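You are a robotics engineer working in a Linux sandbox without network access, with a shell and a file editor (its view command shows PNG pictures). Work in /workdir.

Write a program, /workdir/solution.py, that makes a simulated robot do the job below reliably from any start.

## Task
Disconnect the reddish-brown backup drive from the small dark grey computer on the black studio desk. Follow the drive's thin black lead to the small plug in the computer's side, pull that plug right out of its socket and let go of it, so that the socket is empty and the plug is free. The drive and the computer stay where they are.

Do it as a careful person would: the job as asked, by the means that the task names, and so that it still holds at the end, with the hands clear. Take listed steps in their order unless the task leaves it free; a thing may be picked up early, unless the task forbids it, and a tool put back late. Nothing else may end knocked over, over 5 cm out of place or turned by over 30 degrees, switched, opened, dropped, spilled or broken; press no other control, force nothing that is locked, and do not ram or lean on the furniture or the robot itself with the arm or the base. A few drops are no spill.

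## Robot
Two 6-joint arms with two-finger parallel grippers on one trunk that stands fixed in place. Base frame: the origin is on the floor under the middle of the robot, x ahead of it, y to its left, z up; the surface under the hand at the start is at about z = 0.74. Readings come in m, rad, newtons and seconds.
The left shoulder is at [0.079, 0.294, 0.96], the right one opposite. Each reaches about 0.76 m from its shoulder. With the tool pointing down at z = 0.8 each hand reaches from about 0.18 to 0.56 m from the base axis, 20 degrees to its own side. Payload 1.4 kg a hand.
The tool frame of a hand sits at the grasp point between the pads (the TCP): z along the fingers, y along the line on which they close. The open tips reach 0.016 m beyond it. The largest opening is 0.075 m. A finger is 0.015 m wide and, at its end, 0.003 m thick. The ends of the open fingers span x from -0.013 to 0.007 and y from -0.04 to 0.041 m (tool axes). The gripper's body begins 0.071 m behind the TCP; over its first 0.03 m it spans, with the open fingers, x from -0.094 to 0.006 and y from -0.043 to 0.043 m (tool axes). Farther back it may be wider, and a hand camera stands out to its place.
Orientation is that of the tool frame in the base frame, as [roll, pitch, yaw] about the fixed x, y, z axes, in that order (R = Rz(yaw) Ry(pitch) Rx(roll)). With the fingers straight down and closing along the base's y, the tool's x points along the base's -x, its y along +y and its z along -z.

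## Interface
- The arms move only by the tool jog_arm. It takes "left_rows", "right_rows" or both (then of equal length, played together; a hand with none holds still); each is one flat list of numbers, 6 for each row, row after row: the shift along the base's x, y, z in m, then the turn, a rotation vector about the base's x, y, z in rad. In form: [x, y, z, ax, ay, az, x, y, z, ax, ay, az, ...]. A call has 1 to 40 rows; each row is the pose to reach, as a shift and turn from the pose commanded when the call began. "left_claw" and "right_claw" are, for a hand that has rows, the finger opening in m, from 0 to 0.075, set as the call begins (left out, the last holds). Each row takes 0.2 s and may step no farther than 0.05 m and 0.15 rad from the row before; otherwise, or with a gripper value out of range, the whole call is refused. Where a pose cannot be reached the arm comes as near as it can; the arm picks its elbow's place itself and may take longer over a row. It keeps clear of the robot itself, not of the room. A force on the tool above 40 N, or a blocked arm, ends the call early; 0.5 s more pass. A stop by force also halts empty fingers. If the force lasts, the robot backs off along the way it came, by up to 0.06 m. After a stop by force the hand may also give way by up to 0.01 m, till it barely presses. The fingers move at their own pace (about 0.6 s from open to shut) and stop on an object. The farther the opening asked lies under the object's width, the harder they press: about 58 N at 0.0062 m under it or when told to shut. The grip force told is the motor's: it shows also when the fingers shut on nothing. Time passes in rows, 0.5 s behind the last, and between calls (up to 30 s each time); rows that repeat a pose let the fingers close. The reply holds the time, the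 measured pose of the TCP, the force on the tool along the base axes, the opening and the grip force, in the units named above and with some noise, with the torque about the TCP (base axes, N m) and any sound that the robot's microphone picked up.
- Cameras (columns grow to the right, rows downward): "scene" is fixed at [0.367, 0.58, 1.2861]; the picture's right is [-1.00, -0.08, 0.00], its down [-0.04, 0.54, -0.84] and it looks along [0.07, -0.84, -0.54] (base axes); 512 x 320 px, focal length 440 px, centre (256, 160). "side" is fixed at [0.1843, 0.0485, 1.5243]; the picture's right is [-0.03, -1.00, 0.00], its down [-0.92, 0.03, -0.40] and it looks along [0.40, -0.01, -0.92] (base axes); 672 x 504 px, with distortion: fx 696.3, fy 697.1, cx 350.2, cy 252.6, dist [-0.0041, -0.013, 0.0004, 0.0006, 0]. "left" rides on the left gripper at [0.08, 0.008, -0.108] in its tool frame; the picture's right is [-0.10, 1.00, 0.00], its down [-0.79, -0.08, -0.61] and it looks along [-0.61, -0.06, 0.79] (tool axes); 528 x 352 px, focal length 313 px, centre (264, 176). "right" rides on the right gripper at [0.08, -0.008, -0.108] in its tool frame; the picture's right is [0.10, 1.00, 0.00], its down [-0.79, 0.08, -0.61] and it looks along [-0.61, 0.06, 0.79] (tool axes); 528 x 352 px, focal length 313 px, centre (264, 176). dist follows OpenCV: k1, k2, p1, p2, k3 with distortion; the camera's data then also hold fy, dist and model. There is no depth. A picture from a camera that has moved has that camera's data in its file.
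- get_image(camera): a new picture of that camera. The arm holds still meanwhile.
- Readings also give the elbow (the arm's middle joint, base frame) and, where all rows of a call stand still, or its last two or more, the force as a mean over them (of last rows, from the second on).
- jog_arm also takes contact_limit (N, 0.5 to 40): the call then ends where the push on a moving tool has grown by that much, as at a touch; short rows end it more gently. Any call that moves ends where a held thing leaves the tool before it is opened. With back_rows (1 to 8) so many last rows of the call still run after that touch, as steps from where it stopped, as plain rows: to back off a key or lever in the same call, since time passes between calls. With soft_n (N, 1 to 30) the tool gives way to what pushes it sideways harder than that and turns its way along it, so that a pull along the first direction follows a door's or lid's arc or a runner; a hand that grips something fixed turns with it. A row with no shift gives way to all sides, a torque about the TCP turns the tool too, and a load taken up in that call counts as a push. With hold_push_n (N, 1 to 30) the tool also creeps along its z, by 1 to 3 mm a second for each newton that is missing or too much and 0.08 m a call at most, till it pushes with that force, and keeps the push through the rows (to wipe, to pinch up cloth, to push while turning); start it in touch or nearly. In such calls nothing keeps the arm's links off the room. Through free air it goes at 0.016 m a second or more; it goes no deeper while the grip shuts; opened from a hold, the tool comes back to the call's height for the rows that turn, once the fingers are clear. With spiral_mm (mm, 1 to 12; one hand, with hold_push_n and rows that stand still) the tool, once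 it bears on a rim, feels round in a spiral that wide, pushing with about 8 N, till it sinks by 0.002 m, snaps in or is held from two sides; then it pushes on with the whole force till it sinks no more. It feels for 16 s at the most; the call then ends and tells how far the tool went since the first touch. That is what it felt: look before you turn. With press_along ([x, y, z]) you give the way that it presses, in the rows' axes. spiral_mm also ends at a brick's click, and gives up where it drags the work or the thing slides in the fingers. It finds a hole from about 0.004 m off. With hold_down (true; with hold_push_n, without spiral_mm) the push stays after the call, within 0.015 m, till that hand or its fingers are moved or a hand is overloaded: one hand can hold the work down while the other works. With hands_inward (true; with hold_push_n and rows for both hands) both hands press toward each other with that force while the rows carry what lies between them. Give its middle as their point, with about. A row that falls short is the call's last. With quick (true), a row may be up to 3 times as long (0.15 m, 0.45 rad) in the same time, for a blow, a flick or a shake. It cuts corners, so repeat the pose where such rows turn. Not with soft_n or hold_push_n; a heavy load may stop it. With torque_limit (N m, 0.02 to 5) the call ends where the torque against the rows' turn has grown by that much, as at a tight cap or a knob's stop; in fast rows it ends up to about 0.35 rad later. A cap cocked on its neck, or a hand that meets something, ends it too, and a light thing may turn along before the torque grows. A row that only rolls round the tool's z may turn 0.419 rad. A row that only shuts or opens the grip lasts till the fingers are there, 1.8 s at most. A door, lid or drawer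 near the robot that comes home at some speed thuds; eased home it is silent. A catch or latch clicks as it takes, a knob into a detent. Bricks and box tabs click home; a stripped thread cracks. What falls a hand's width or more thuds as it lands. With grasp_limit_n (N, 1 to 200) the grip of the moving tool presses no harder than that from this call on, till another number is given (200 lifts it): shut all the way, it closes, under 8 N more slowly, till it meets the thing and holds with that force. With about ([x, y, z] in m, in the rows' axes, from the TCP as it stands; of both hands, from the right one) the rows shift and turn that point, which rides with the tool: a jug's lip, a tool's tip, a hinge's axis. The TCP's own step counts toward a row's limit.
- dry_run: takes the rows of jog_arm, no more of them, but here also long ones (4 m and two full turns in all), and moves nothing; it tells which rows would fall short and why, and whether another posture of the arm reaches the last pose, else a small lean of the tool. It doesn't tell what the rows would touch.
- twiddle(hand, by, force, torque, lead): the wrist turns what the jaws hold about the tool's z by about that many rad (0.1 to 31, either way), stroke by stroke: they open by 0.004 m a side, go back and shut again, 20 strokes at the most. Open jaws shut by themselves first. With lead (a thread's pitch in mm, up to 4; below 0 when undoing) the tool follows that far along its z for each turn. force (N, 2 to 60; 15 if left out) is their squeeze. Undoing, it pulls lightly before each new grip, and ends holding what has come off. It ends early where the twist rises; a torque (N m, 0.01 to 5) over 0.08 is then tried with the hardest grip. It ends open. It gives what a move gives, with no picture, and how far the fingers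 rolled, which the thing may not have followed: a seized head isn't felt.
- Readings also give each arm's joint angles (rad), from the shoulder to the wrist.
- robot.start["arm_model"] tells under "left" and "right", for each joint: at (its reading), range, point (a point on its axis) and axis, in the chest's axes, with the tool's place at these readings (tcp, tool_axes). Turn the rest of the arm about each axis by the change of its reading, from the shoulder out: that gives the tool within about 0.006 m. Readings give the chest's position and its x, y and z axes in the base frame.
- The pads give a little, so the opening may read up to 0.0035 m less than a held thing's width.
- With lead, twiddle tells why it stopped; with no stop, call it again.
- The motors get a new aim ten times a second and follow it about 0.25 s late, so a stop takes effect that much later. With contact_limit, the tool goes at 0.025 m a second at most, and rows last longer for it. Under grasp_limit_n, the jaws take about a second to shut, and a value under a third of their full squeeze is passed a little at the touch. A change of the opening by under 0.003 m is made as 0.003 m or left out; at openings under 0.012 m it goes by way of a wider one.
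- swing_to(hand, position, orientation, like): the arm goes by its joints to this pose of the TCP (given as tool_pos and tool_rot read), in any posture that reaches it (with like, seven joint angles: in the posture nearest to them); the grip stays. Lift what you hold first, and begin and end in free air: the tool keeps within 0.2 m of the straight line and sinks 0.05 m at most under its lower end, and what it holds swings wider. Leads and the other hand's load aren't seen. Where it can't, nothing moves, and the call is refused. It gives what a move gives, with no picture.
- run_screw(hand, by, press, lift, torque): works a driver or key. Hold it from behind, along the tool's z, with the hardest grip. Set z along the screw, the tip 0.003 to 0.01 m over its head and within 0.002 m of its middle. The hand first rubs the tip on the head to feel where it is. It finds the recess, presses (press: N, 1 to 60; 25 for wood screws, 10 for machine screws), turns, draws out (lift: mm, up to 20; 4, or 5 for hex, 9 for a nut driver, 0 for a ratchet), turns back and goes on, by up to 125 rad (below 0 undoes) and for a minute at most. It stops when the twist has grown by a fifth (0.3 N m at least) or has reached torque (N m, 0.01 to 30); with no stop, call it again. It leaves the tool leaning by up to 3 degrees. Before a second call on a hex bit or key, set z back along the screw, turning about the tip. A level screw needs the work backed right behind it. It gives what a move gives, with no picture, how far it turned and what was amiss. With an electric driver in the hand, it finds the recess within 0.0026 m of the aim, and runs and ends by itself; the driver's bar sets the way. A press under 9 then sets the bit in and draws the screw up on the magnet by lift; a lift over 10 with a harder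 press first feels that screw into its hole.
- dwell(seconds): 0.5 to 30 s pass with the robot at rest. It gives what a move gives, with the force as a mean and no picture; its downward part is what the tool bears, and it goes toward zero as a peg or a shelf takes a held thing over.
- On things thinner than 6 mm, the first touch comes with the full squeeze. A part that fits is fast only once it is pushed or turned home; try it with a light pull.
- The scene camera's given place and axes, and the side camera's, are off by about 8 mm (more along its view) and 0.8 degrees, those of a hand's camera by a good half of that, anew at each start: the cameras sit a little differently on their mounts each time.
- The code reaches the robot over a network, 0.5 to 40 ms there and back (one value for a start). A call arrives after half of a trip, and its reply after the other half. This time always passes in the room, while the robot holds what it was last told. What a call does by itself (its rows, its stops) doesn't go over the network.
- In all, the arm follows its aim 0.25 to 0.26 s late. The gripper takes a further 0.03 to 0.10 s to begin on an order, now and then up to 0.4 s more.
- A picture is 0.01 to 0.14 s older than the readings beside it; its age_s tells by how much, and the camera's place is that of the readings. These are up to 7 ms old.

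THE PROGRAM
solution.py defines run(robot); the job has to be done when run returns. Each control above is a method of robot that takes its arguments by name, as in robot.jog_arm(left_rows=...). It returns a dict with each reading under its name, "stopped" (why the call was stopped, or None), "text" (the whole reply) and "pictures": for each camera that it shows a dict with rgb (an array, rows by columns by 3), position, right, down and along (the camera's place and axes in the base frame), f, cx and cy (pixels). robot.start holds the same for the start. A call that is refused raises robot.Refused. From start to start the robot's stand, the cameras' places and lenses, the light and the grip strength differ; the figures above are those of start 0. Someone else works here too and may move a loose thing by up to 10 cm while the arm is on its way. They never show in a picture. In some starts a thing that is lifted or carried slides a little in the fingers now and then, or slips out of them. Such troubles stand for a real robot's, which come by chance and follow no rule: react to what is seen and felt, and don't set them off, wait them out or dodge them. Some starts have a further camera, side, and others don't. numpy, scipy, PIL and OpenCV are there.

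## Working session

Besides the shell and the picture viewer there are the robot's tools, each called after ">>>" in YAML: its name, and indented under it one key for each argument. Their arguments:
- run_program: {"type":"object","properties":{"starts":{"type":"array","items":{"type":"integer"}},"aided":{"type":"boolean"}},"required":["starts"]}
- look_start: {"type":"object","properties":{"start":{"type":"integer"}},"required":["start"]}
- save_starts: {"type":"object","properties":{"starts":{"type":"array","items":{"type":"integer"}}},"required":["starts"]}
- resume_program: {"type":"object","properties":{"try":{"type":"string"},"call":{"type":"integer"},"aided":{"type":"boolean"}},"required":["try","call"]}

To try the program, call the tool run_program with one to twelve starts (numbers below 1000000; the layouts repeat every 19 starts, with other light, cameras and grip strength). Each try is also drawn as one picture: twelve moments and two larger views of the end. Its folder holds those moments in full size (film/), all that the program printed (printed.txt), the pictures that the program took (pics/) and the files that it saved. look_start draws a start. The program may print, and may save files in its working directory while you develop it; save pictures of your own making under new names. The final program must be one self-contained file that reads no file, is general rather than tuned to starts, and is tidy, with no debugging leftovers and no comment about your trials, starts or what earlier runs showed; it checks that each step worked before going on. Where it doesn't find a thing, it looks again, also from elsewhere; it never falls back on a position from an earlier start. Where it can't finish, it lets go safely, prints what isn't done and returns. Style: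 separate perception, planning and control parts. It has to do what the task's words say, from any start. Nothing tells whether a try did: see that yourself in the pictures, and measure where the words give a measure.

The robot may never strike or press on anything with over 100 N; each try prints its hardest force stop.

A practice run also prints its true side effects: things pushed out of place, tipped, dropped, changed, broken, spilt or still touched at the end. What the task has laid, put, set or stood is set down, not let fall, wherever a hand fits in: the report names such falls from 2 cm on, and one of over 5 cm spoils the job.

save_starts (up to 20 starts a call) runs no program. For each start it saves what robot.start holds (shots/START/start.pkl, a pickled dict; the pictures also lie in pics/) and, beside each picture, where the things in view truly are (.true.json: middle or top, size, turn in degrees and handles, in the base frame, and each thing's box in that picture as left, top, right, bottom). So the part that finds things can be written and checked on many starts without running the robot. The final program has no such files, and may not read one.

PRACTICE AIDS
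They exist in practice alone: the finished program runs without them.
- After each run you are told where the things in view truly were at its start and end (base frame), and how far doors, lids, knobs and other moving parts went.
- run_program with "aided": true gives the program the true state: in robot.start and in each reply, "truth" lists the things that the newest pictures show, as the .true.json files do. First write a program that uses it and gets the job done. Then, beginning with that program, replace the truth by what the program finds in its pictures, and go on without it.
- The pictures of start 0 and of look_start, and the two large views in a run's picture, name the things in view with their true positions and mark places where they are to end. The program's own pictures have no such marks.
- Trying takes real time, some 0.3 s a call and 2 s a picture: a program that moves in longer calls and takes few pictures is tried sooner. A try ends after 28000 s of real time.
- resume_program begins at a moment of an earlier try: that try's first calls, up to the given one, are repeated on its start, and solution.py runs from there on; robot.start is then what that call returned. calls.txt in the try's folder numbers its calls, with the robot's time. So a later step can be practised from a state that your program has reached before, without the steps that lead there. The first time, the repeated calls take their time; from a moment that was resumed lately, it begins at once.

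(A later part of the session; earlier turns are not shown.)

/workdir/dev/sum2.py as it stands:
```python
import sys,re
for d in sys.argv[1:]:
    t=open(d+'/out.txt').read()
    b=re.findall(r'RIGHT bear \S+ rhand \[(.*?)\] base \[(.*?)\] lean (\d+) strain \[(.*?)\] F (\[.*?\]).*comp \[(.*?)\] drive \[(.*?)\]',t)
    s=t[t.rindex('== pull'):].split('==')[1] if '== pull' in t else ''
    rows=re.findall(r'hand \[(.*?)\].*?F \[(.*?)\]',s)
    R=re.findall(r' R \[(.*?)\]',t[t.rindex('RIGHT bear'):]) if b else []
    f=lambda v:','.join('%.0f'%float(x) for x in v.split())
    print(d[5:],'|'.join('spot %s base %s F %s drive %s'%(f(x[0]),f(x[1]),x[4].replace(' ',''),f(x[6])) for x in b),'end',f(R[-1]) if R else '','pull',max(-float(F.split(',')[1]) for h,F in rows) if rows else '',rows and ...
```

>>> run_program:
  starts: [37,16,18,19]

```text
start 37: the program ran to its end; ended at 120 s after 80 calls; force stops 0; side effects: none; picture: runs/029_start37/film.png
truly, at the start (base frame, m): backup drive plug middle [0.485, -0.018, 0.79], turned 81.0 degrees; typing key seven middle [0.356, 0.146, 0.753], slid to -0.0 (shut 0.0, open 0.002); typing key eight middle [0.356, 0.124, 0.753], slid to -0.0 (shut 0.0, open 0.002); typing key six middle [0.356, 0.167, 0.753], slid to -0.0 (shut 0.0, open 0.002); typing key u middle [0.336, 0.14, 0.753], slid to -0.0 (shut 0.0, open 0.002); typing key nine middle [0.356, 0.103, 0.753], slid to -0.0 (shut 0.0, open 0.002); typing key i middle [0.336, 0.118, 0.753], slid to -0.0 (shut 0.0, open 0.002); typing key y middle [0.336, 0.161, 0.753], slid to -0.0 (shut 0.0, open 0.002); typing key five middle [0.356, 0.189, 0.753], slid to -0.0 (shut 0.0, open 0.002); typing key j middle [0.316, 0.134, 0.753], slid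 to -0.0 (shut 0.0, open 0.002); typing key o middle [0.336, 0.097, 0.753], slid to -0.0 (shut 0.0, open 0.002); typing key t middle [0.336, 0.183, 0.753], slid to -0.0 (shut 0.0, open 0.002); typing key h middle [0.316, 0.155, 0.753], slid to -0.0 (shut 0.0, open 0.002); typing key zero middle [0.356, 0.081, 0.753], slid to -0.0 (shut 0.0, open 0.002); typing key k middle [0.316, 0.112, 0.753], slid to -0.0 (shut 0.0, open 0.002); typing key g middle [0.316, 0.177, 0.753], slid to -0.0 (shut 0.0, open 0.002)
truly, at the end (base frame, m): backup drive plug middle [0.526, 0.0, 0.748], turned 149.0 degrees; typing key c middle [0.296, 0.214, 0.753], slid to -0.0 (shut 0.0, open 0.002); typing key v middle [0.296, 0.192, 0.753], slid to -0.0 (shut 0.0, open 0.002); typing key x middle [0.296, 0.235, 0.753], slid to -0.0 (shut 0.0, open 0.002); typing key b middle [0.296, 0.171, 0.753], slid to -0.0 (shut 0.0, open 0.002); typing key f middle [0.316, 0.198, 0.753], slid to -0.0 (shut 0.0, open 0.002); typing key d middle [0.316, 0.22, 0.753], slid to -0.0 (shut 0.0, open 0.002); space bar middle [0.275, 0.16, 0.753], slid to -0.0 (shut 0.0, open 0.003); typing key g middle [0.316, 0.177, 0.753], slid to -0.0 (shut 0.0, open 0.002); typing key s middle [0.316, 0.241, 0.753], slid to -0.0 (shut 0.0, open 0.002); typing key z middle [0.296, 0.257, 0.753], slid to -0.0 (shut 0.0, open 0.002); typing key n middle [0.296, 0.149, 0.753], slid to -0.0 (shut 0.0, open 0.002); typing key r middle [0.336, 0.204, 0.753], slid to -0.0 (shut 0.0, open 0.002); typing key e middle [0.336, 0.226, 0.753], slid to -0.0 (shut 0.0, open 0.002); typing key t middle [0.336, 0.183, 0.753], slid to -0.0 (shut 0.0, open 0.002); typing key h middle [0.316, 0.155, 0.753], slid to -0.0 (shut 0.0, open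 0.002)
truly, parts that move: typing key seven slides from 0 (shut) to 2 (open) mm: -0 at the start, -0 to -0 on the way, -0 at the end; typing key eight slides from 0 (shut) to 2 (open) mm: -0 at the start, -0 to -0 on the way, -0 at the end; typing key six slides from 0 (shut) to 2 (open) mm: -0 at the start, -0 to -0 on the way, -0 at the end; typing key u slides from 0 (shut) to 2 (open) mm: -0 at the start, -0 to -0 on the way, -0 at the end; typing key nine slides from 0 (shut) to 2 (open) mm: -0 at the start, -0 to -0 on the way, -0 at the end; typing key i slides from 0 (shut) to 2 (open) mm: -0 at the start, -0 to -0 on the way, -0 at the end; typing key y slides from 0 (shut) to 2 (open) mm: -0 at the start, -0 to -0 on the way, -0 at the end; typing key five slides from 0 (shut) to 2 (open) mm: -0 at the start, -0 to -0 on the way, -0 at the end
FAULT fakedrag
Trouble: the computer comes along with the plug.
The socket is empty and the plug is free.

start 16: the program ran to its end; ended at 63 s after 41 calls; force stops 0; side effects: none; picture: runs/029_start16/film.png
truly, at the start (base frame, m): backup drive plug middle [0.485, -0.018, 0.79], turned 81.0 degrees; typing key full stop middle [0.296, 0.085, 0.753], slid to -0.0 (shut 0.0, open 0.002); typing key solidus middle [0.296, 0.063, 0.753], slid to -0.0 (shut 0.0, open 0.002); typing key comma middle [0.296, 0.106, 0.753], slid to -0.0 (shut 0.0, open 0.002); typing key m middle [0.296, 0.128, 0.753], slid to -0.0 (shut 0.0, open 0.002); typing key l middle [0.316, 0.091, 0.753], slid to -0.0 (shut 0.0, open 0.002); typing key semicolon middle [0.316, 0.069, 0.753], slid to -0.0 (shut 0.0, open 0.002); typing key k middle [0.316, 0.112, 0.753], slid to -0.0 (shut 0.0, open 0.002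); typing key n middle [0.296, 0.149, 0.753], slid to -0.0 (shut 0.0, open 0.002); typing key j middle [0.316, 0.134, 0.753], slid to -0.0 (shut 0.0, open 0.002); space bar middle [0.275, 0.16, 0.753], slid to -0.0 (shut 0.0, open 0.003); typing key p middle [0.336, 0.075, 0.753], slid to -0.0 (shut 0.0, open 0.002); typing key o middle [0.336, 0.097, 0.753], slid to -0.0 (shut 0.0, open 0.002); typing key left square bracket middle [0.336, 0.054, 0.753], slid to -0.0 (shut 0.0, open 0.002); typing key i middle [0.336, 0.118, 0.753], slid to -0.0 (shut 0.0, open 0.002); computer keyboard middle [0.315, 0.11, 0.745], turned -90.0 degrees
truly, at the end (base frame, m): backup drive plug middle [0.529, -0.011, 0.747], turned 157.0 degrees; typing key c middle [0.296, 0.214, 0.753], slid to -0.0 (shut 0.0, open 0.002); typing key v middle [0.296, 0.192, 0.753], slid to -0.0 (shut 0.0, open 0.002); typing key x middle [0.296, 0.235, 0.753], slid to -0.0 (shut 0.0, open 0.002); typing key b middle [0.296, 0.171, 0.753], slid to -0.0 (shut 0.0, open 0.002); typing key f middle [0.316, 0.198, 0.753], slid to -0.0 (shut 0.0, open 0.002); typing key d middle [0.316, 0.22, 0.753], slid to -0.0 (shut 0.0, open 0.002); space bar middle [0.275, 0.16, 0.753], slid to -0.0 (shut 0.0, open 0.003); typing key g middle [0.316, 0.177, 0.753], slid to -0.0 (shut 0.0, open 0.002); typing key z middle [0.296, 0.257, 0.753], slid to -0.0 (shut 0.0, open 0.002); typing key s middle [0.316, 0.241, 0.753], slid to -0.0 (shut 0.0, open 0.002); typing key n middle [0.296, 0.149, 0.753], slid to -0.0 (shut 0.0, open 0.002); typing key r middle [0.336, 0.204, 0.753], slid to -0.0 (shut 0.0, open 0.002); typing key h middle [0.316, 0.155, 0.753], slid to -0.0 (shut 0.0, open 0.002); typing key e middle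 [0.336, 0.226, 0.753], slid to -0.0 (shut 0.0, open 0.002); typing key t middle [0.336, 0.183, 0.753], slid to -0.0 (shut 0.0, open 0.002)
truly, parts that move: typing key full stop slides from 0 (shut) to 2 (open) mm: -0 at the start, -0 to -0 on the way, -0 at the end; typing key solidus slides from 0 (shut) to 2 (open) mm: -0 at the start, -0 to -0 on the way, -0 at the end; typing key comma slides from 0 (shut) to 2 (open) mm: -0 at the start, -0 to -0 on the way, -0 at the end; typing key m slides from 0 (shut) to 2 (open) mm: -0 at the start, -0 to -0 on the way, -0 at the end; typing key l slides from 0 (shut) to 2 (open) mm: -0 at the start, -0 to -0 on the way, -0 at the end; typing key semicolon slides from 0 (shut) to 2 (open) mm: -0 at the start, -0 to -0 on the way, -0 at the end; typing key k slides from 0 (shut) to 2 (open) mm: -0 at the start, -0 to -0 on the way, -0 at the end; typing key n slides from 0 (shut) to 2 (open) mm: -0 at the start, -0 to -0 on the way, -0 at the end
FAULT shallow
The socket is empty and the plug is free.

start 18: the program ran to its end; ended at 70 s after 49 calls; force stops 0; side effects: none; picture: runs/029_start18/film.png
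truly, at the start (base frame, m): backup drive plug middle [0.485, -0.018, 0.79], turned 81.0 degrees; typing key six middle [0.356, 0.167, 0.753], slid to -0.0 (shut 0.0, open 0.002); typing key seven middle [0.356, 0.146, 0.753], slid to -0.0 (shut 0.0, open 0.002); typing key y middle [0.336, 0.161, 0.753], slid to -0.0 (shut 0.0, open 0.002); typing key five middle [0.356, 0.189, 0.753], slid to -0.0 (shut 0.0, open 0.002); typing key u middle [0.336, 0.14, 0.753], slid to -0.0 (shut 0.0, open 0.002); typing key t middle [0.336, 0.183, 0.753], slid to -0.0 (shut 0.0, open 0.002); typing key eight middle [0.356, 0.124, 0.753], slid to -0.0 (shut 0.0, open 0.002); typing key h middle [0.316, 0.155, 0.753], slid to -0.0 (shut 0.0, open 0.002); typing key g middle [0.316, 0.177, 0.753], slid to -0.0 (shut 0.0, open 0.002); typing key i middle [0.336, 0.118, 0.753], slid to -0.0 (shut 0.0, open 0.002); typing key four middle [0.356, 0.21, 0.753], slid to -0.0 (shut 0.0, open 0.002); typing key r middle [0.336, 0.204, 0.753], slid to -0.0 (shut 0.0, open 0.002); typing key j middle [0.316, 0.134, 0.753], slid to -0.0 (shut 0.0, open 0.002); typing key nine middle [0.356, 0.103, 0.753], slid to -0.0 (shut 0.0, open 0.002); typing key f middle [0.316, 0.198, 0.753], slid to -0.0 (shut 0.0, open 0.002)
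truly, at the end (base frame, m): backup drive plug middle [0.523, -0.015, 0.748], turned 169.0 degrees; typing key c middle [0.296, 0.214, 0.753], slid to -0.0 (shut 0.0, open 0.002); typing key v middle [0.296, 0.192, 0.753], slid to -0.0 (shut 0.0, open 0.002); typing key x middle [0.296, 0.235, 0.753], slid to -0.0 (shut 0.0, open 0.002); typing key b middle [0.296, 0.171, 0.753], slid to -0.0 (shut 0.0, open 0.002); space bar middle [0.275, 0.16, 0.753], slid to -0.0 (shut 0.0, open 0.003); typing key f middle [0.316, 0.198, 0.753], slid to -0.0 (shut 0.0, open 0.002); typing key d middle [0.316, 0.22, 0.753], slid to -0.0 (shut 0.0, open 0.002); typing key g middle [0.316, 0.177, 0.753], slid to -0.0 (shut 0.0, open 0.002); typing key z middle [0.296, 0.257, 0.753], slid to -0.0 (shut 0.0, open 0.002); typing key n middle [0.296, 0.149, 0.753], slid to -0.0 (shut 0.0, open 0.002); typing key r middle [0.336, 0.204, 0.753], slid to -0.0 (shut 0.0, open 0.002); typing key h middle [0.316, 0.155, 0.753], slid to -0.0 (shut 0.0, open 0.002); typing key e middle [0.336, 0.226, 0.753], slid to -0.0 (shut 0.0, open 0.002); typing key t middle [0.336, 0.183, 0.753], slid to -0.0 (shut 0.0, open 0.002); typing key a middle [0.316, 0.263, 0.753], slid to -0.0 (shut 0.0, open 0.002)
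truly, parts that move: typing key six slides from 0 (shut) to 2 (open) mm: -0 at the start, -0 to -0 on the way, -0 at the end; typing key seven slides from 0 (shut) to 2 (open) mm: -0 at the start, -0 to -0 on the way, -0 at the end; typing key y slides from 0 (shut) to 2 (open) mm: -0 at the start, -0 to -0 on the way, -0 at the end; typing key five slides from 0 (shut) to 2 (open) mm: -0 at the start, -0 to -0 on the way, -0 at the end; typing key u slides from 0 (shut) to 2 (open) mm: -0 at the start, -0 to -0 on the way, -0 at the end; typing key t slides from 0 (shut) to 2 (open) mm: -0 at the start, -0 to -0 on the way, -0 at the end; typing key eight slides from 0 (shut) to 2 (open) mm: -0 at the start, -0 to -0 on the way, -0 at the end; typing key h slides from 0 (shut) to 2 (open) mm: -0 at the start, -0 to -0 on the way, -0 at the end
FAULT drop
Trouble: the plug is not between the fingers.
The socket is empty and the plug is free.

start 19: the program ran to its end; ended at 73 s after 53 calls; force stops 0; side effects: none; picture: runs/029_start19/film.png
truly, at the start (base frame, m): backup drive plug middle [0.535, 0.032, 0.79], turned 81.0 degrees; typing key full stop middle [0.346, 0.135, 0.753], slid to -0.0 (shut 0.0, open 0.002); typing key comma middle [0.346, 0.156, 0.753], slid to -0.0 (shut 0.0, open 0.002); typing key solidus middle [0.346, 0.113, 0.753], slid to -0.0 (shut 0.0, open 0.002); typing key m middle [0.346, 0.178, 0.753], slid to -0.0 (shut 0.0, open 0.002); typing key l middle [0.366, 0.141, 0.753], slid to -0.0 (shut 0.0, open 0.002); typing key k middle [0.366, 0.162, 0.753], slid to -0.0 (shut 0.0, open 0.002); typing key semicolon middle [0.366, 0.119, 0.753], slid to -0.0 (shut 0.0, open 0.002); space bar middle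 [0.325, 0.21, 0.753], slid to -0.0 (shut 0.0, open 0.003); typing key n middle [0.346, 0.199, 0.753], slid to -0.0 (shut 0.0, open 0.002); typing key j middle [0.366, 0.184, 0.753], slid to -0.0 (shut 0.0, open 0.002); typing key o middle [0.386, 0.147, 0.753], slid to -0.0 (shut 0.0, open 0.002); typing key p middle [0.386, 0.125, 0.753], slid to -0.0 (shut 0.0, open 0.002); computer keyboard middle [0.365, 0.16, 0.745], turned -90.0 degrees; typing key i middle [0.386, 0.168, 0.753], slid to -0.0 (shut 0.0, open 0.002); typing key h middle [0.366, 0.205, 0.753], slid to -0.0 (shut 0.0, open 0.002)
truly, at the end (base frame, m): backup drive plug middle [0.572, 0.049, 0.748], turned 147.0 degrees; space bar middle [0.325, 0.21, 0.753], slid to -0.0 (shut 0.0, open 0.003); typing key b middle [0.346, 0.221, 0.753], slid to -0.0 (shut 0.0, open 0.002); typing key n middle [0.346, 0.199, 0.753], slid to -0.0 (shut 0.0, open 0.002); typing key v middle [0.346, 0.242, 0.753], slid to -0.0 (shut 0.0, open 0.002); typing key m middle [0.346, 0.178, 0.753], slid to -0.0 (shut 0.0, open 0.002); typing key c middle [0.346, 0.264, 0.753], slid to -0.0 (shut 0.0, open 0.002); typing key comma middle [0.346, 0.156, 0.753], slid to -0.0 (shut 0.0, open 0.002); typing key h middle [0.366, 0.205, 0.753], slid to -0.0 (shut 0.0, open 0.002); typing key g middle [0.366, 0.227, 0.753], slid to -0.0 (shut 0.0, open 0.002); typing key j middle [0.366, 0.184, 0.753], slid to -0.0 (shut 0.0, open 0.002); typing key f middle [0.366, 0.248, 0.753], slid to -0.0 (shut 0.0, open 0.002); typing key x middle [0.346, 0.285, 0.753], slid to -0.0 (shut 0.0, open 0.002); typing key k middle [0.366, 0.162, 0.753], slid to -0.0 (shut 0.0, open 0.002); typing key full stop middle [0.346, 0.135, 0.753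], slid to -0.0 (shut 0.0, open 0.002); typing key d middle [0.366, 0.27, 0.753], slid to -0.0 (shut 0.0, open 0.002)
truly, parts that move: typing key full stop slides from 0 (shut) to 2 (open) mm: -0 at the start, -0 to -0 on the way, -0 at the end; typing key comma slides from 0 (shut) to 2 (open) mm: -0 at the start, -0 to -0 on the way, -0 at the end; typing key solidus slides from 0 (shut) to 2 (open) mm: -0 at the start, -0 to -0 on the way, -0 at the end; typing key m slides from 0 (shut) to 2 (open) mm: -0 at the start, -0 to -0 on the way, -0 at the end; typing key l slides from 0 (shut) to 2 (open) mm: -0 at the start, -0 to -0 on the way, -0 at the end; typing key k slides from 0 (shut) to 2 (open) mm: -0 at the start, -0 to -0 on the way, -0 at the end; typing key semicolon slides from 0 (shut) to 2 (open) mm: -0 at the start, -0 to -0 on the way, -0 at the end; space bar slides from 0 (shut) to 3 (open) mm: -0 at the start, -0 to -0 on the way, -0 at the end
FAULT notongue
The socket is empty and the plug is free.
```

```bash
cd /workdir && python3 dev/sum2.py runs/029_*; python3 dev/moved.py runs/029_*; grep -A3 'tongue False' runs/029_*/out.txt | grep -v 'fit\|^--' | cut -c6-70
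```

```text
029_start16 spot -49,-149,142 base 470,-190,872 F [-0.8,0.1,15.8] drive 70,-130 end 470,-190,872 pull 11.7 65
029_start18 spot -59,-149,139 base 455,-193,872 F [-2.8,-0.9,20.6] drive 42,-105 end 455,-193,872 pull 12.1 55
029_start19 spot -61,-151,133 base 509,-141,867 F [-0.1,-0.3,15.7] drive 42,-96 end 509,-141,867 pull 10.0 66
029_start37 spot -61,-149,138 base 452,-194,872 F [-2.8,-0.3,20.6] drive 39,-145|spot -58,-150,140 base 455,-195,871 F [-6.4,-0.5,22.8] drive 46,-122 end 455,-195,871 pull 14.3 50
029_start16    -  0.1  0.0  0.5 |    -    -  0.2  0.9 |
029_start18    -  0.1  0.4  0.2 |  0.3  0.5  0.1  0.1 |
029_start19    -  0.1  0.1  0.1 |  0.2  0.2  0.1  0.4 |
029_start37    -  0.1  0.3  0.1 |  0.0  0.1  0.4  0.1 |
029_start19/out.txt:   tongue False
029_start19/out.txt-   SCORE tracking 0.18
029_start19/out.txt-   came_along False
029_start19/out.txt:   tongue False
029_start19/out.txt-   SCORE tracking 0.2
029_start19/out.txt-   came_along False
029_start19/out.txt:   tongue False
029_start19/out.txt-   SCORE tracking 0.16
029_start19/out.txt-   came_along False
029_start19/out.txt:   tongue False
029_start19/out.txt-   SCORE tracking 0.07
029_start19/out.txt-   came_along False
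029_start19/out.txt:   tongue False
029_start19/out.txt-   SCORE tracking 0.07
029_start19/out.txt-   came_along False
029_start19/out.txt:   tongue False
029_start19/out.txt-   SCORE tracking 0.06
029_start19/out.txt-   came_along False
029_start37/out.txt:   tongue False
029_start37/out.txt-   SCORE tracking 0.38
029_start37/out.txt-   came_along True
```

```bash
cd /workdir && ls && cat dev/build.sh && wc -l src/*.py && cat src/0_head.py src/1_perc.py
```

```text
dev
pics
runs
shots
solution.py
src
start0
#!/bin/bash
cd /workdir; cat src/[0-9]_*.py $( for a in "$@"; do echo dev/$a.py; done ) > solution.py; python3 -m py_compile solution.py && rm -rf __pycache__; wc -l solution.py
   74 src/0_head.py
  319 src/1_perc.py
  119 src/2_plan.py
  332 src/3_ctl.py
  844 total
"""Pull the backup drive's plug out of the computer's side and leave it on the desk.

The left hand takes the plug while the right hand holds the computer down.

Perception  fits edge models of the drive, the computer, the plug and the fingers to pictures.
Planning    turns what was found into tool poses that the arms can reach.
Control     moves the arms, checks every step and tries again where one did not work.

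Lengths are in metres, angles in radians and forces in newtons.
"""
from dataclasses import dataclass

import cv2
import numpy as np
from scipy.optimize import least_squares
from scipy.spatial.transform import Rotation

DESK_Z = 0.74
COMPUTER_SIZE = np.array([0.200, 0.230, 0.115])
DRIVE_SIZE = np.array([0.060, 0.170, 0.115])
PLUG_SIZE = np.array([0.016, 0.030, 0.008])
BEZEL_DEPTH = 0.002
TONGUE_LENGTH = 0.012


class Trouble(Exception):
    """A step did not work."""


@dataclass
class Pose:
    """A rigid transform. Both parts may carry a leading batch axis."""
    rot: np.ndarray
    pos: np.ndarray

    def __matmul__(self, other):
        return Pose(self.rot @ other.rot, (self.rot @ other.pos[..., None])[..., 0] + self.pos)

    def __getitem__(self, index):
        return Pose(self.rot[index], self.pos[index])

    def inverse(self):
        return Pose(self.rot.T, -self.rot.T @ self.pos)

    def apply(self, points):
        return points @ np.swapaxes(self.rot, -1, -2) + self.pos[..., None, :]

    def step_to(self, other):
        """Shift and rotation vector, in the parent's axes, that lead to the other pose."""
        return np.r_[other.pos - self.pos, Rotation.from_matrix(other.rot @ self.rot.T).as_rotvec()]

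    def stepped(self, step):
        return Pose(turn(step[..., 3:]) @ self.rot, self.pos + step[..., :3])


def turn(rotation_vector):
    return Rotation.from_rotvec(rotation_vector).as_matrix()


def at(position):
    """The unturned pose at a position, or one for each of several."""
    position = np.asarray(position, float)
    return Pose(np.broadcast_to(np.eye(3), position.shape + (3,)), position)


def grid(*axes):
    return np.stack(np.meshgrid(*axes, indexing="ij"), -1).reshape(-1, len(axes))


def tool_pose(readings, side):
    return Pose(Rotation.from_euler("xyz", readings[f"{side}_tool_rot"]).as_matrix(),
                np.array(readings[f"{side}_tool_pos"], float))


# ======================================================================================
# Perception
#
# The computer's frame lies at the foot of the middle of its socket side: x runs along
# that side, y points out of it and z up. The socket's frame has the same axes.
# ======================================================================================

SIDE_MIDDLE = COMPUTER_SIZE * (0, 0, 0.7)


class Picture:
    """A camera picture, with maps of its edges, bright spots and reddish-brown parts."""

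    def __init__(self, data):
        axes = np.array([data["right"], data["down"], data["along"]], float).T
        self.camera = Pose(Rotation.from_matrix(axes).as_matrix(), np.array(data["position"], float))
        self.focal = np.array([data["f"], data.get("fy", data["f"])])
        self.centre = np.array([data["cx"], data["cy"]]) - 0.5
        self.radial = np.array(data.get("dist", [0.0, 0.0]))[:2]
        self.rgb = np.asarray(data["rgb"], np.float32)
        self.light = np.log(self.rgb.mean(axis=2) + 12)
        self.shown = np.ones(self.light.shape, np.float32)
        self.maps = {}

    def project(self, points):
        """Pixels of points given in the camera's frame."""
        flat = points[..., :2] / np.maximum(points[..., 2:], 0.01)
        if self.radial.any():
            r2 = np.minimum((flat ** 2).sum(axis=-1, keepdims=True), 1.0)
            flat = flat * (1 + self.radial[0] * r2 + self.radial[1] * r2 ** 2)
        return (flat * self.focal + self.centre).astype(np.float32)

    def hide(self, points):
        """Leave out the part of the picture that these points (camera frame) enclose."""
        outline = cv2.convexHull(np.round(self.project(points)).astype(np.int32))
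        cv2.fillConvexPoly(self.shown, outline, 0)
        cv2.polylines(self.shown, [outline], True, 0, 7)
        self.maps.clear()

    def edges(self, blur):
        """Edge direction as a double-angle vector, its length saturating above the grain."""
        if "edges" not in self.maps:
            smooth = blurred(self.light, 0.9)
            gx, gy = (cv2.Sobel(smooth, cv2.CV_32F, *order) for order in ((1, 0), (0, 1)))
            power = gx ** 2 + gy ** 2
            scale = self.shown / (power + 6 * np.median(power) + 1e-4)
            self.maps["edges"] = np.dstack([(gx ** 2 - gy ** 2) * scale, 2 * gx * gy * scale])
        if ("edges", blur) not in self.maps:
            self.maps["edges", blur] = blurred(self.maps["edges"], blur)
        return self.maps["edges", blur]

    def spots(self, radius, blur):
        """How much each pixel looks like the middle of a bright spot of that radius."""
        key = ("spots", radius, blur)
        if key not in self.maps:
            smooth = blurred(self.light, radius)
            xx, yy, xy = (cv2.Sobel(smooth, cv2.CV_32F, *order) / 4 for order in ((2, 0), (0, 2), (1, 1)))
            peak = np.maximum(-(xx + yy) / 2 - np.hypot((xx - yy) / 2, xy), 0) * radius ** 2
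            reach = 2 * int(blur) - 1
            peak = self.shown * peak / (peak + 0.08)
            self.maps[key] = blurred(cv2.dilate(peak, np.ones((max(reach, 1),) * 2)), blur)
        return self.maps[key]

    def reddish(self):
        """0 to 1: red over green without the yellow of wood or carpet, the colour cast removed."""
        colour = np.log(blurred(self.rgb, 1.5) + 6)
        dark = self.light < np.percentile(self.light, 60)
        red, blue = (colour[..., k] - colour[..., 1] for k in (0, 2))
        red, blue = red - np.median(red[dark]), blue - np.median(blue[dark])
        return np.clip((np.minimum(red, red + 1.5 * blue) - 0.04) / 0.07, 0, 1).astype(np.float32)


def blurred(image, sigma):
    return cv2.GaussianBlur(image, (0, 0), sigma)


def sample(image, pixels):
    return cv2.remap(image, pixels, None, cv2.INTER_LINEAR, borderMode=cv2.BORDER_CONSTANT)


class Shape:
    """An edge model: weighted points on straight edges, and bright screw heads."""
    SCREW_RADIUS = 0.0022

    def __init__(self, edges, screws=(), screw_weight=0.0):
        """Each edge is (start, end, number of points, weight)."""
        self.edges, self.screw_weight = list(edges), screw_weight
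        self.screws = np.array(screws, float).reshape(-1, 3)
        points, ways, weights = [], [], []
        for start, end, count, weight in self.edges:
            span = np.subtract(end, start)
            points.append(start + span * (np.arange(count)[:, None] + 0.5) / count)
            ways.append(np.tile(span / np.linalg.norm(span), (count, 1)))
            weights.append(np.full(count, weight / count))
        self.points, self.ways, self.weights = (np.concatenate(v) for v in (points, ways, weights))

    def joined(self, other, offset):
        moved = [(start + offset, end + offset, count, weight) for start, end, count, weight in other.edges]
        return Shape(self.edges + moved, self.screws, self.screw_weight)

    def score(self, picture, poses, blur):
        """How well the shape fits the picture at each of these poses (camera frame), at most 1."""
        parts = [self._score(picture, poses[k:k + 4000], blur) for k in range(0, len(poses.pos), 4000)]
        return np.concatenate(parts) / (self.weights.sum() + self.screw_weight * len(self.screws))

    def _score(self, picture, poses, blur):
        pixels = picture.project(poses.apply(self.points))
        dx, dy = np.moveaxis(picture.project(poses.apply(self.points + 0.002 * self.ways)) - pixels, -1, 0)
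        seen = sample(picture.edges(blur), pixels)
        match = (seen[..., 0] * (dy ** 2 - dx ** 2) - seen[..., 1] * 2 * dx * dy) / (dx ** 2 + dy ** 2 + 1e-3)
        total = match @ self.weights
        for screw in np.moveaxis(poses.apply(self.screws), 1, 0):
            radius = np.clip(picture.focal[0] * self.SCREW_RADIUS / np.median(screw[:, 2]), 1.5, 8)
            spots = picture.spots(round(2 * radius) / 2, blur)
            total += self.screw_weight * sample(spots, picture.project(screw)[:, None])[:, 0]
        return total


def computer_shape():
    """The socket side's outline (the case stands on feet), its two screws and the top's side edges."""
    half, foot, top = COMPUTER_SIZE[0] / 2 - 0.0005, 0.0053, COMPUTER_SIZE[2] - 0.001
    edges = [((-half, -0.001, top), (half, -0.001, top), 30, 3.0),
             ((-half, -0.001, foot), (half, -0.001, foot), 24, 1.5)]
    for x in (-half, half):
        edges += [((x, -0.001, foot + 0.003), (x, -0.001, top - 0.004), 14, 1.5),
                  ((x, -0.005, top), (x, -COMPUTER_SIZE[1] / 2, top), 14, 1.0)]
    return Shape(edges, [(x, 0.001, 0.1064) for x in (-0.085, 0.085)], screw_weight=2.0)


def body_edges():
    """The outline of the seated plug's top face, in the socket's frame."""
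    half, rear, top = PLUG_SIZE * (0.45, 1, 0.5) + (0, BEZEL_DEPTH + 0.0008, 0)
    sides = [((x, 2 * BEZEL_DEPTH, top), (x, rear, top), 10, 1.5) for x in (-half, half)]
    return sides + [((-half, rear, top), (half, rear, top), 6, 1.0)]


def seated_plug_shape():
    """The plug's body and the top of the socket's bezel."""
    half, top = 0.45 * PLUG_SIZE[0], PLUG_SIZE[2] / 2 + 0.001
    return Shape(body_edges() + [((-half, 0.0, top), (half, 0.0, top), 8, 1.0)])


def free_plug_shape():
    """The plug's body and its metal tongue, which shows once it is out."""
    half, top, root, tip = 0.006, 0.0023, BEZEL_DEPTH, BEZEL_DEPTH - TONGUE_LENGTH
    tongue = [((x, tip, top), (x, root, top), 6, 1.0) for x in (-half, half)]
    tongue += [((-half, y, z), (half, y, z), 6, 1.5) for y, z in ((tip, top), (root, PLUG_SIZE[2] / 2))]
    return Shape(body_edges() + tongue)


def finger_corners(opening):
    """For each finger, the corners that the hand camera sees, in the tool's frame."""
    corners = 0.001 * np.array([
        (5.6, -0.2, 13.8), (6.2, 2.1, 13.9), (6.1, 7.4, -13.9), (6.1, 23.0, -51.7), (5.4, -0.3, 4.6),
        (6.3, 4.0, -60.1), (-6.6, 0.1, 15.7), (-32.4, 0.4, -17.8), (5.2, 3.1, -55.6), (-6.3, 3.4, -55.8)])
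    return [(corners + (0, opening / 2, 0)) * (1, side, 1) for side in (-1, 1)]


def finger_shape(opening):
    edges = ((0, 1, 3, 0.7), (1, 2, 10, 1.0), (2, 3, 14, 1.0), (4, 5, 14, 1.0),
             (0, 6, 5, 0.7), (6, 7, 12, 1.0), (8, 9, 6, 0.5))
    return Shape((corners[a], corners[b], count, weight)
                 for corners in finger_corners(opening) for a, b, count, weight in edges)


def fit(picture, shape, guess, pivot, spread, seeds=6000):
    """The pose (camera frame) near the guess at which the shape fits best, and its score.

    The shape is shifted, and turned about the pivot, by about spread (six standard
    deviations in the camera's axes). The best random poses then climb on ever sharper maps.
    """
    rng = np.random.default_rng(0)
    about = guess @ at(pivot)
    size = np.sqrt(((shape.points - pivot) ** 2).sum(axis=1).mean())
    pixel = about.pos[2] / picture.focal[0]
    stride = pixel * np.array([1, 1, about.pos[2] / size, 2 / size, 2 / size, 1 / size])

    def poses(steps):
        return about.stepped(steps) @ at(-pivot)

    def merit(steps, blur):
        return shape.score(picture, poses(steps), blur) - 0.004 * ((steps / spread) ** 2).sum(axis=1)

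    steps = rng.normal(size=(seeds, 6)) * spread
    for blur, keep, rounds in ((4.0, 40, 5), (2.0, 10, 6), (1.0, 3, 10)):
        steps = steps[np.argsort(-merit(steps, blur))[:keep]]
        for k in range(rounds):
            reach = np.minimum(stride * blur * 0.78 ** k, spread / 2)
            tries = steps[:, None] + rng.normal(size=(keep, 1000 // keep, 6)) * reach
            tries[:, 0] = steps
            steps = tries[np.arange(keep), merit(tries.reshape(-1, 6), blur).reshape(keep, -1).argmax(axis=1)]
    best = poses(steps[[merit(steps, 1.0).argmax()]])
    return best[0], float(shape.score(picture, best, 1.0)[0])


def level_poses(places, height):
    """Upright poses at that height for rows of (x, y, yaw)."""
    return Pose(turn(places[:, 2:] * (0, 0, 1)), np.c_[places[:, :2], np.full(len(places), height)])


def find_drives(pictures):
    """Yield the likeliest places (x, y) of a drive at the computer's height, and how reddish each looks."""
    places = grid(np.arange(0.25, 0.85, 0.015), np.arange(-0.55, 0.35, 0.015), np.radians([-30, -15, 0, 15, 30]))
    poses = level_poses(places, DESK_Z + COMPUTER_SIZE[2] + DRIVE_SIZE[2] / 2)
    body = grid([-0.35, 0.35], [-0.42, -0.14, 0.14, 0.42], [-0.4, 0, 0.4]) * DRIVE_SIZE
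    total = np.zeros(len(places))
    for picture in pictures:
        pixels = picture.project((picture.camera.inverse() @ poses).apply(body))
        total += sample(picture.reddish(), pixels).mean(axis=1)
    for _ in range(3):
        place = places[total.argmax(), :2]
        yield place, total.max() / len(pictures)
        total[np.linalg.norm(places[:, :2] - place, axis=1) < 0.13] = 0


def fit_computer(picture, drive):
    """The pose (base frame) of the computer that carries the drive, and its score."""
    shape = computer_shape()
    offsets = grid(np.arange(-0.10, 0.101, 0.007), np.arange(0.05, 0.201, 0.007), np.radians(np.arange(-40, 41, 4)))
    poses = level_poses(offsets + np.r_[drive, 0], DESK_Z)
    seen = picture.camera.inverse() @ poses
    guess = seen[shape.score(picture, seen, 2.0).argmax()]
    pose, score = fit(picture, shape, guess, SIDE_MIDDLE, np.array([0.006, 0.006, 0.012, 0.02, 0.02, 0.02]), 1000)
    return picture.camera @ pose, score


@dataclass
class Sighting:
    """The computer's upright pose (base frame), the drive's place (x, y) on it, and a score for the two."""
    computer: Pose
    drive: np.ndarray
    score: float


def find_computer(pictures):
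    """The best sighting of a computer under a reddish-brown drive in these pictures."""
    sightings = []
    for drive, reddish in find_drives(pictures):
        for picture in pictures:
            pose, score = fit_computer(picture, drive)
            yaw = np.arctan2(pose.rot[1, 0], pose.rot[0, 0])
            computer = level_poses(np.array([[*pose.pos[:2], yaw]]), DESK_Z)[0]
            drive_on_it = (drive - computer.pos[:2]) @ computer.rot[:2, :2]
            sightings.append(Sighting(computer, drive_on_it, score + 0.3 * reddish))
    return max(sightings, key=lambda sighting: sighting.score)


@dataclass
class View:
    """A hand-camera picture and the computer's pose in that camera's frame."""
    picture: Picture
    computer: Pose

    def scores(self, shape, places):
        return shape.score(self.picture, self.computer @ at(places), 1.0)


def find_socket(views):
    """The place on the computer that has a plug in it by all these views, and its score."""
    places = grid(np.arange(-0.085, 0.085, 0.001), [0.0], np.arange(0.012, 0.100, 0.001))
    scores = np.mean([view.scores(seated_plug_shape(), places) for view in views], axis=0)
    return places[scores.argmax()], float(scores.max())


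def plug_in_socket(view, socket):
    """The score of a plug that is wholly or partly in the socket."""
    play = np.arange(-0.002, 0.0021, 0.001)
    places = socket + grid(play, np.arange(0.0, TONGUE_LENGTH + 0.001, 0.001), play)
    return float(view.scores(Shape(body_edges()), places).max())


class HandCamera:
    """The left hand's camera. Every picture of the fingers refines where the tool sits in it."""
    MOUNT_SPREAD = np.repeat([0.004, 0.012], 3)
    FINGERS_SEEN = 0.4

    def __init__(self, start):
        self.tool = self.stated = Picture(start["pictures"]["left"]).camera.inverse() @ tool_pose(start, "left")
        self.corrections = []

    def take_in(self, data, opening):
        """The picture with the fingers left out."""
        picture = Picture(data)
        tool, score = fit(picture, finger_shape(opening), self.stated, np.zeros(3), self.MOUNT_SPREAD)
        if score > self.FINGERS_SEEN:
            self.corrections.append(self.stated.step_to(tool))
            self.tool = self.stated.stepped(np.median(self.corrections, axis=0))
        for corners in finger_corners(opening):
            picture.hide(self.tool.apply(corners))
        return picture


@dataclass
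class Bearing:
    """Ties the arm's readings, which are some millimetres and degrees off, to the computer."""
    computer: Pose
    tool_error: Pose
    LARGEST_TOOL_ERROR = 0.2

    @classmethod
    def from_close_by(cls, computer_axes, reading, hand):
        """From the true tool pose in the computer's frame and the reading that goes with it.

        The computer's axes are kept unless they disagree by more than the readings can be off.
        """
        seen_axes = reading.rot @ hand.rot.T
        if Rotation.from_matrix(seen_axes @ computer_axes.T).magnitude() > cls.LARGEST_TOOL_ERROR:
            computer_axes = seen_axes
        return cls(Pose(computer_axes, reading.pos - computer_axes @ hand.pos),
                   Pose(reading.rot.T @ computer_axes @ hand.rot, np.zeros(3)))

    def hand(self, reading):
        """The true tool pose in the computer's frame."""
        return self.computer.inverse() @ reading @ self.tool_error

    def reading(self, hand):
        return self.computer @ hand @ self.tool_error.inverse()
```

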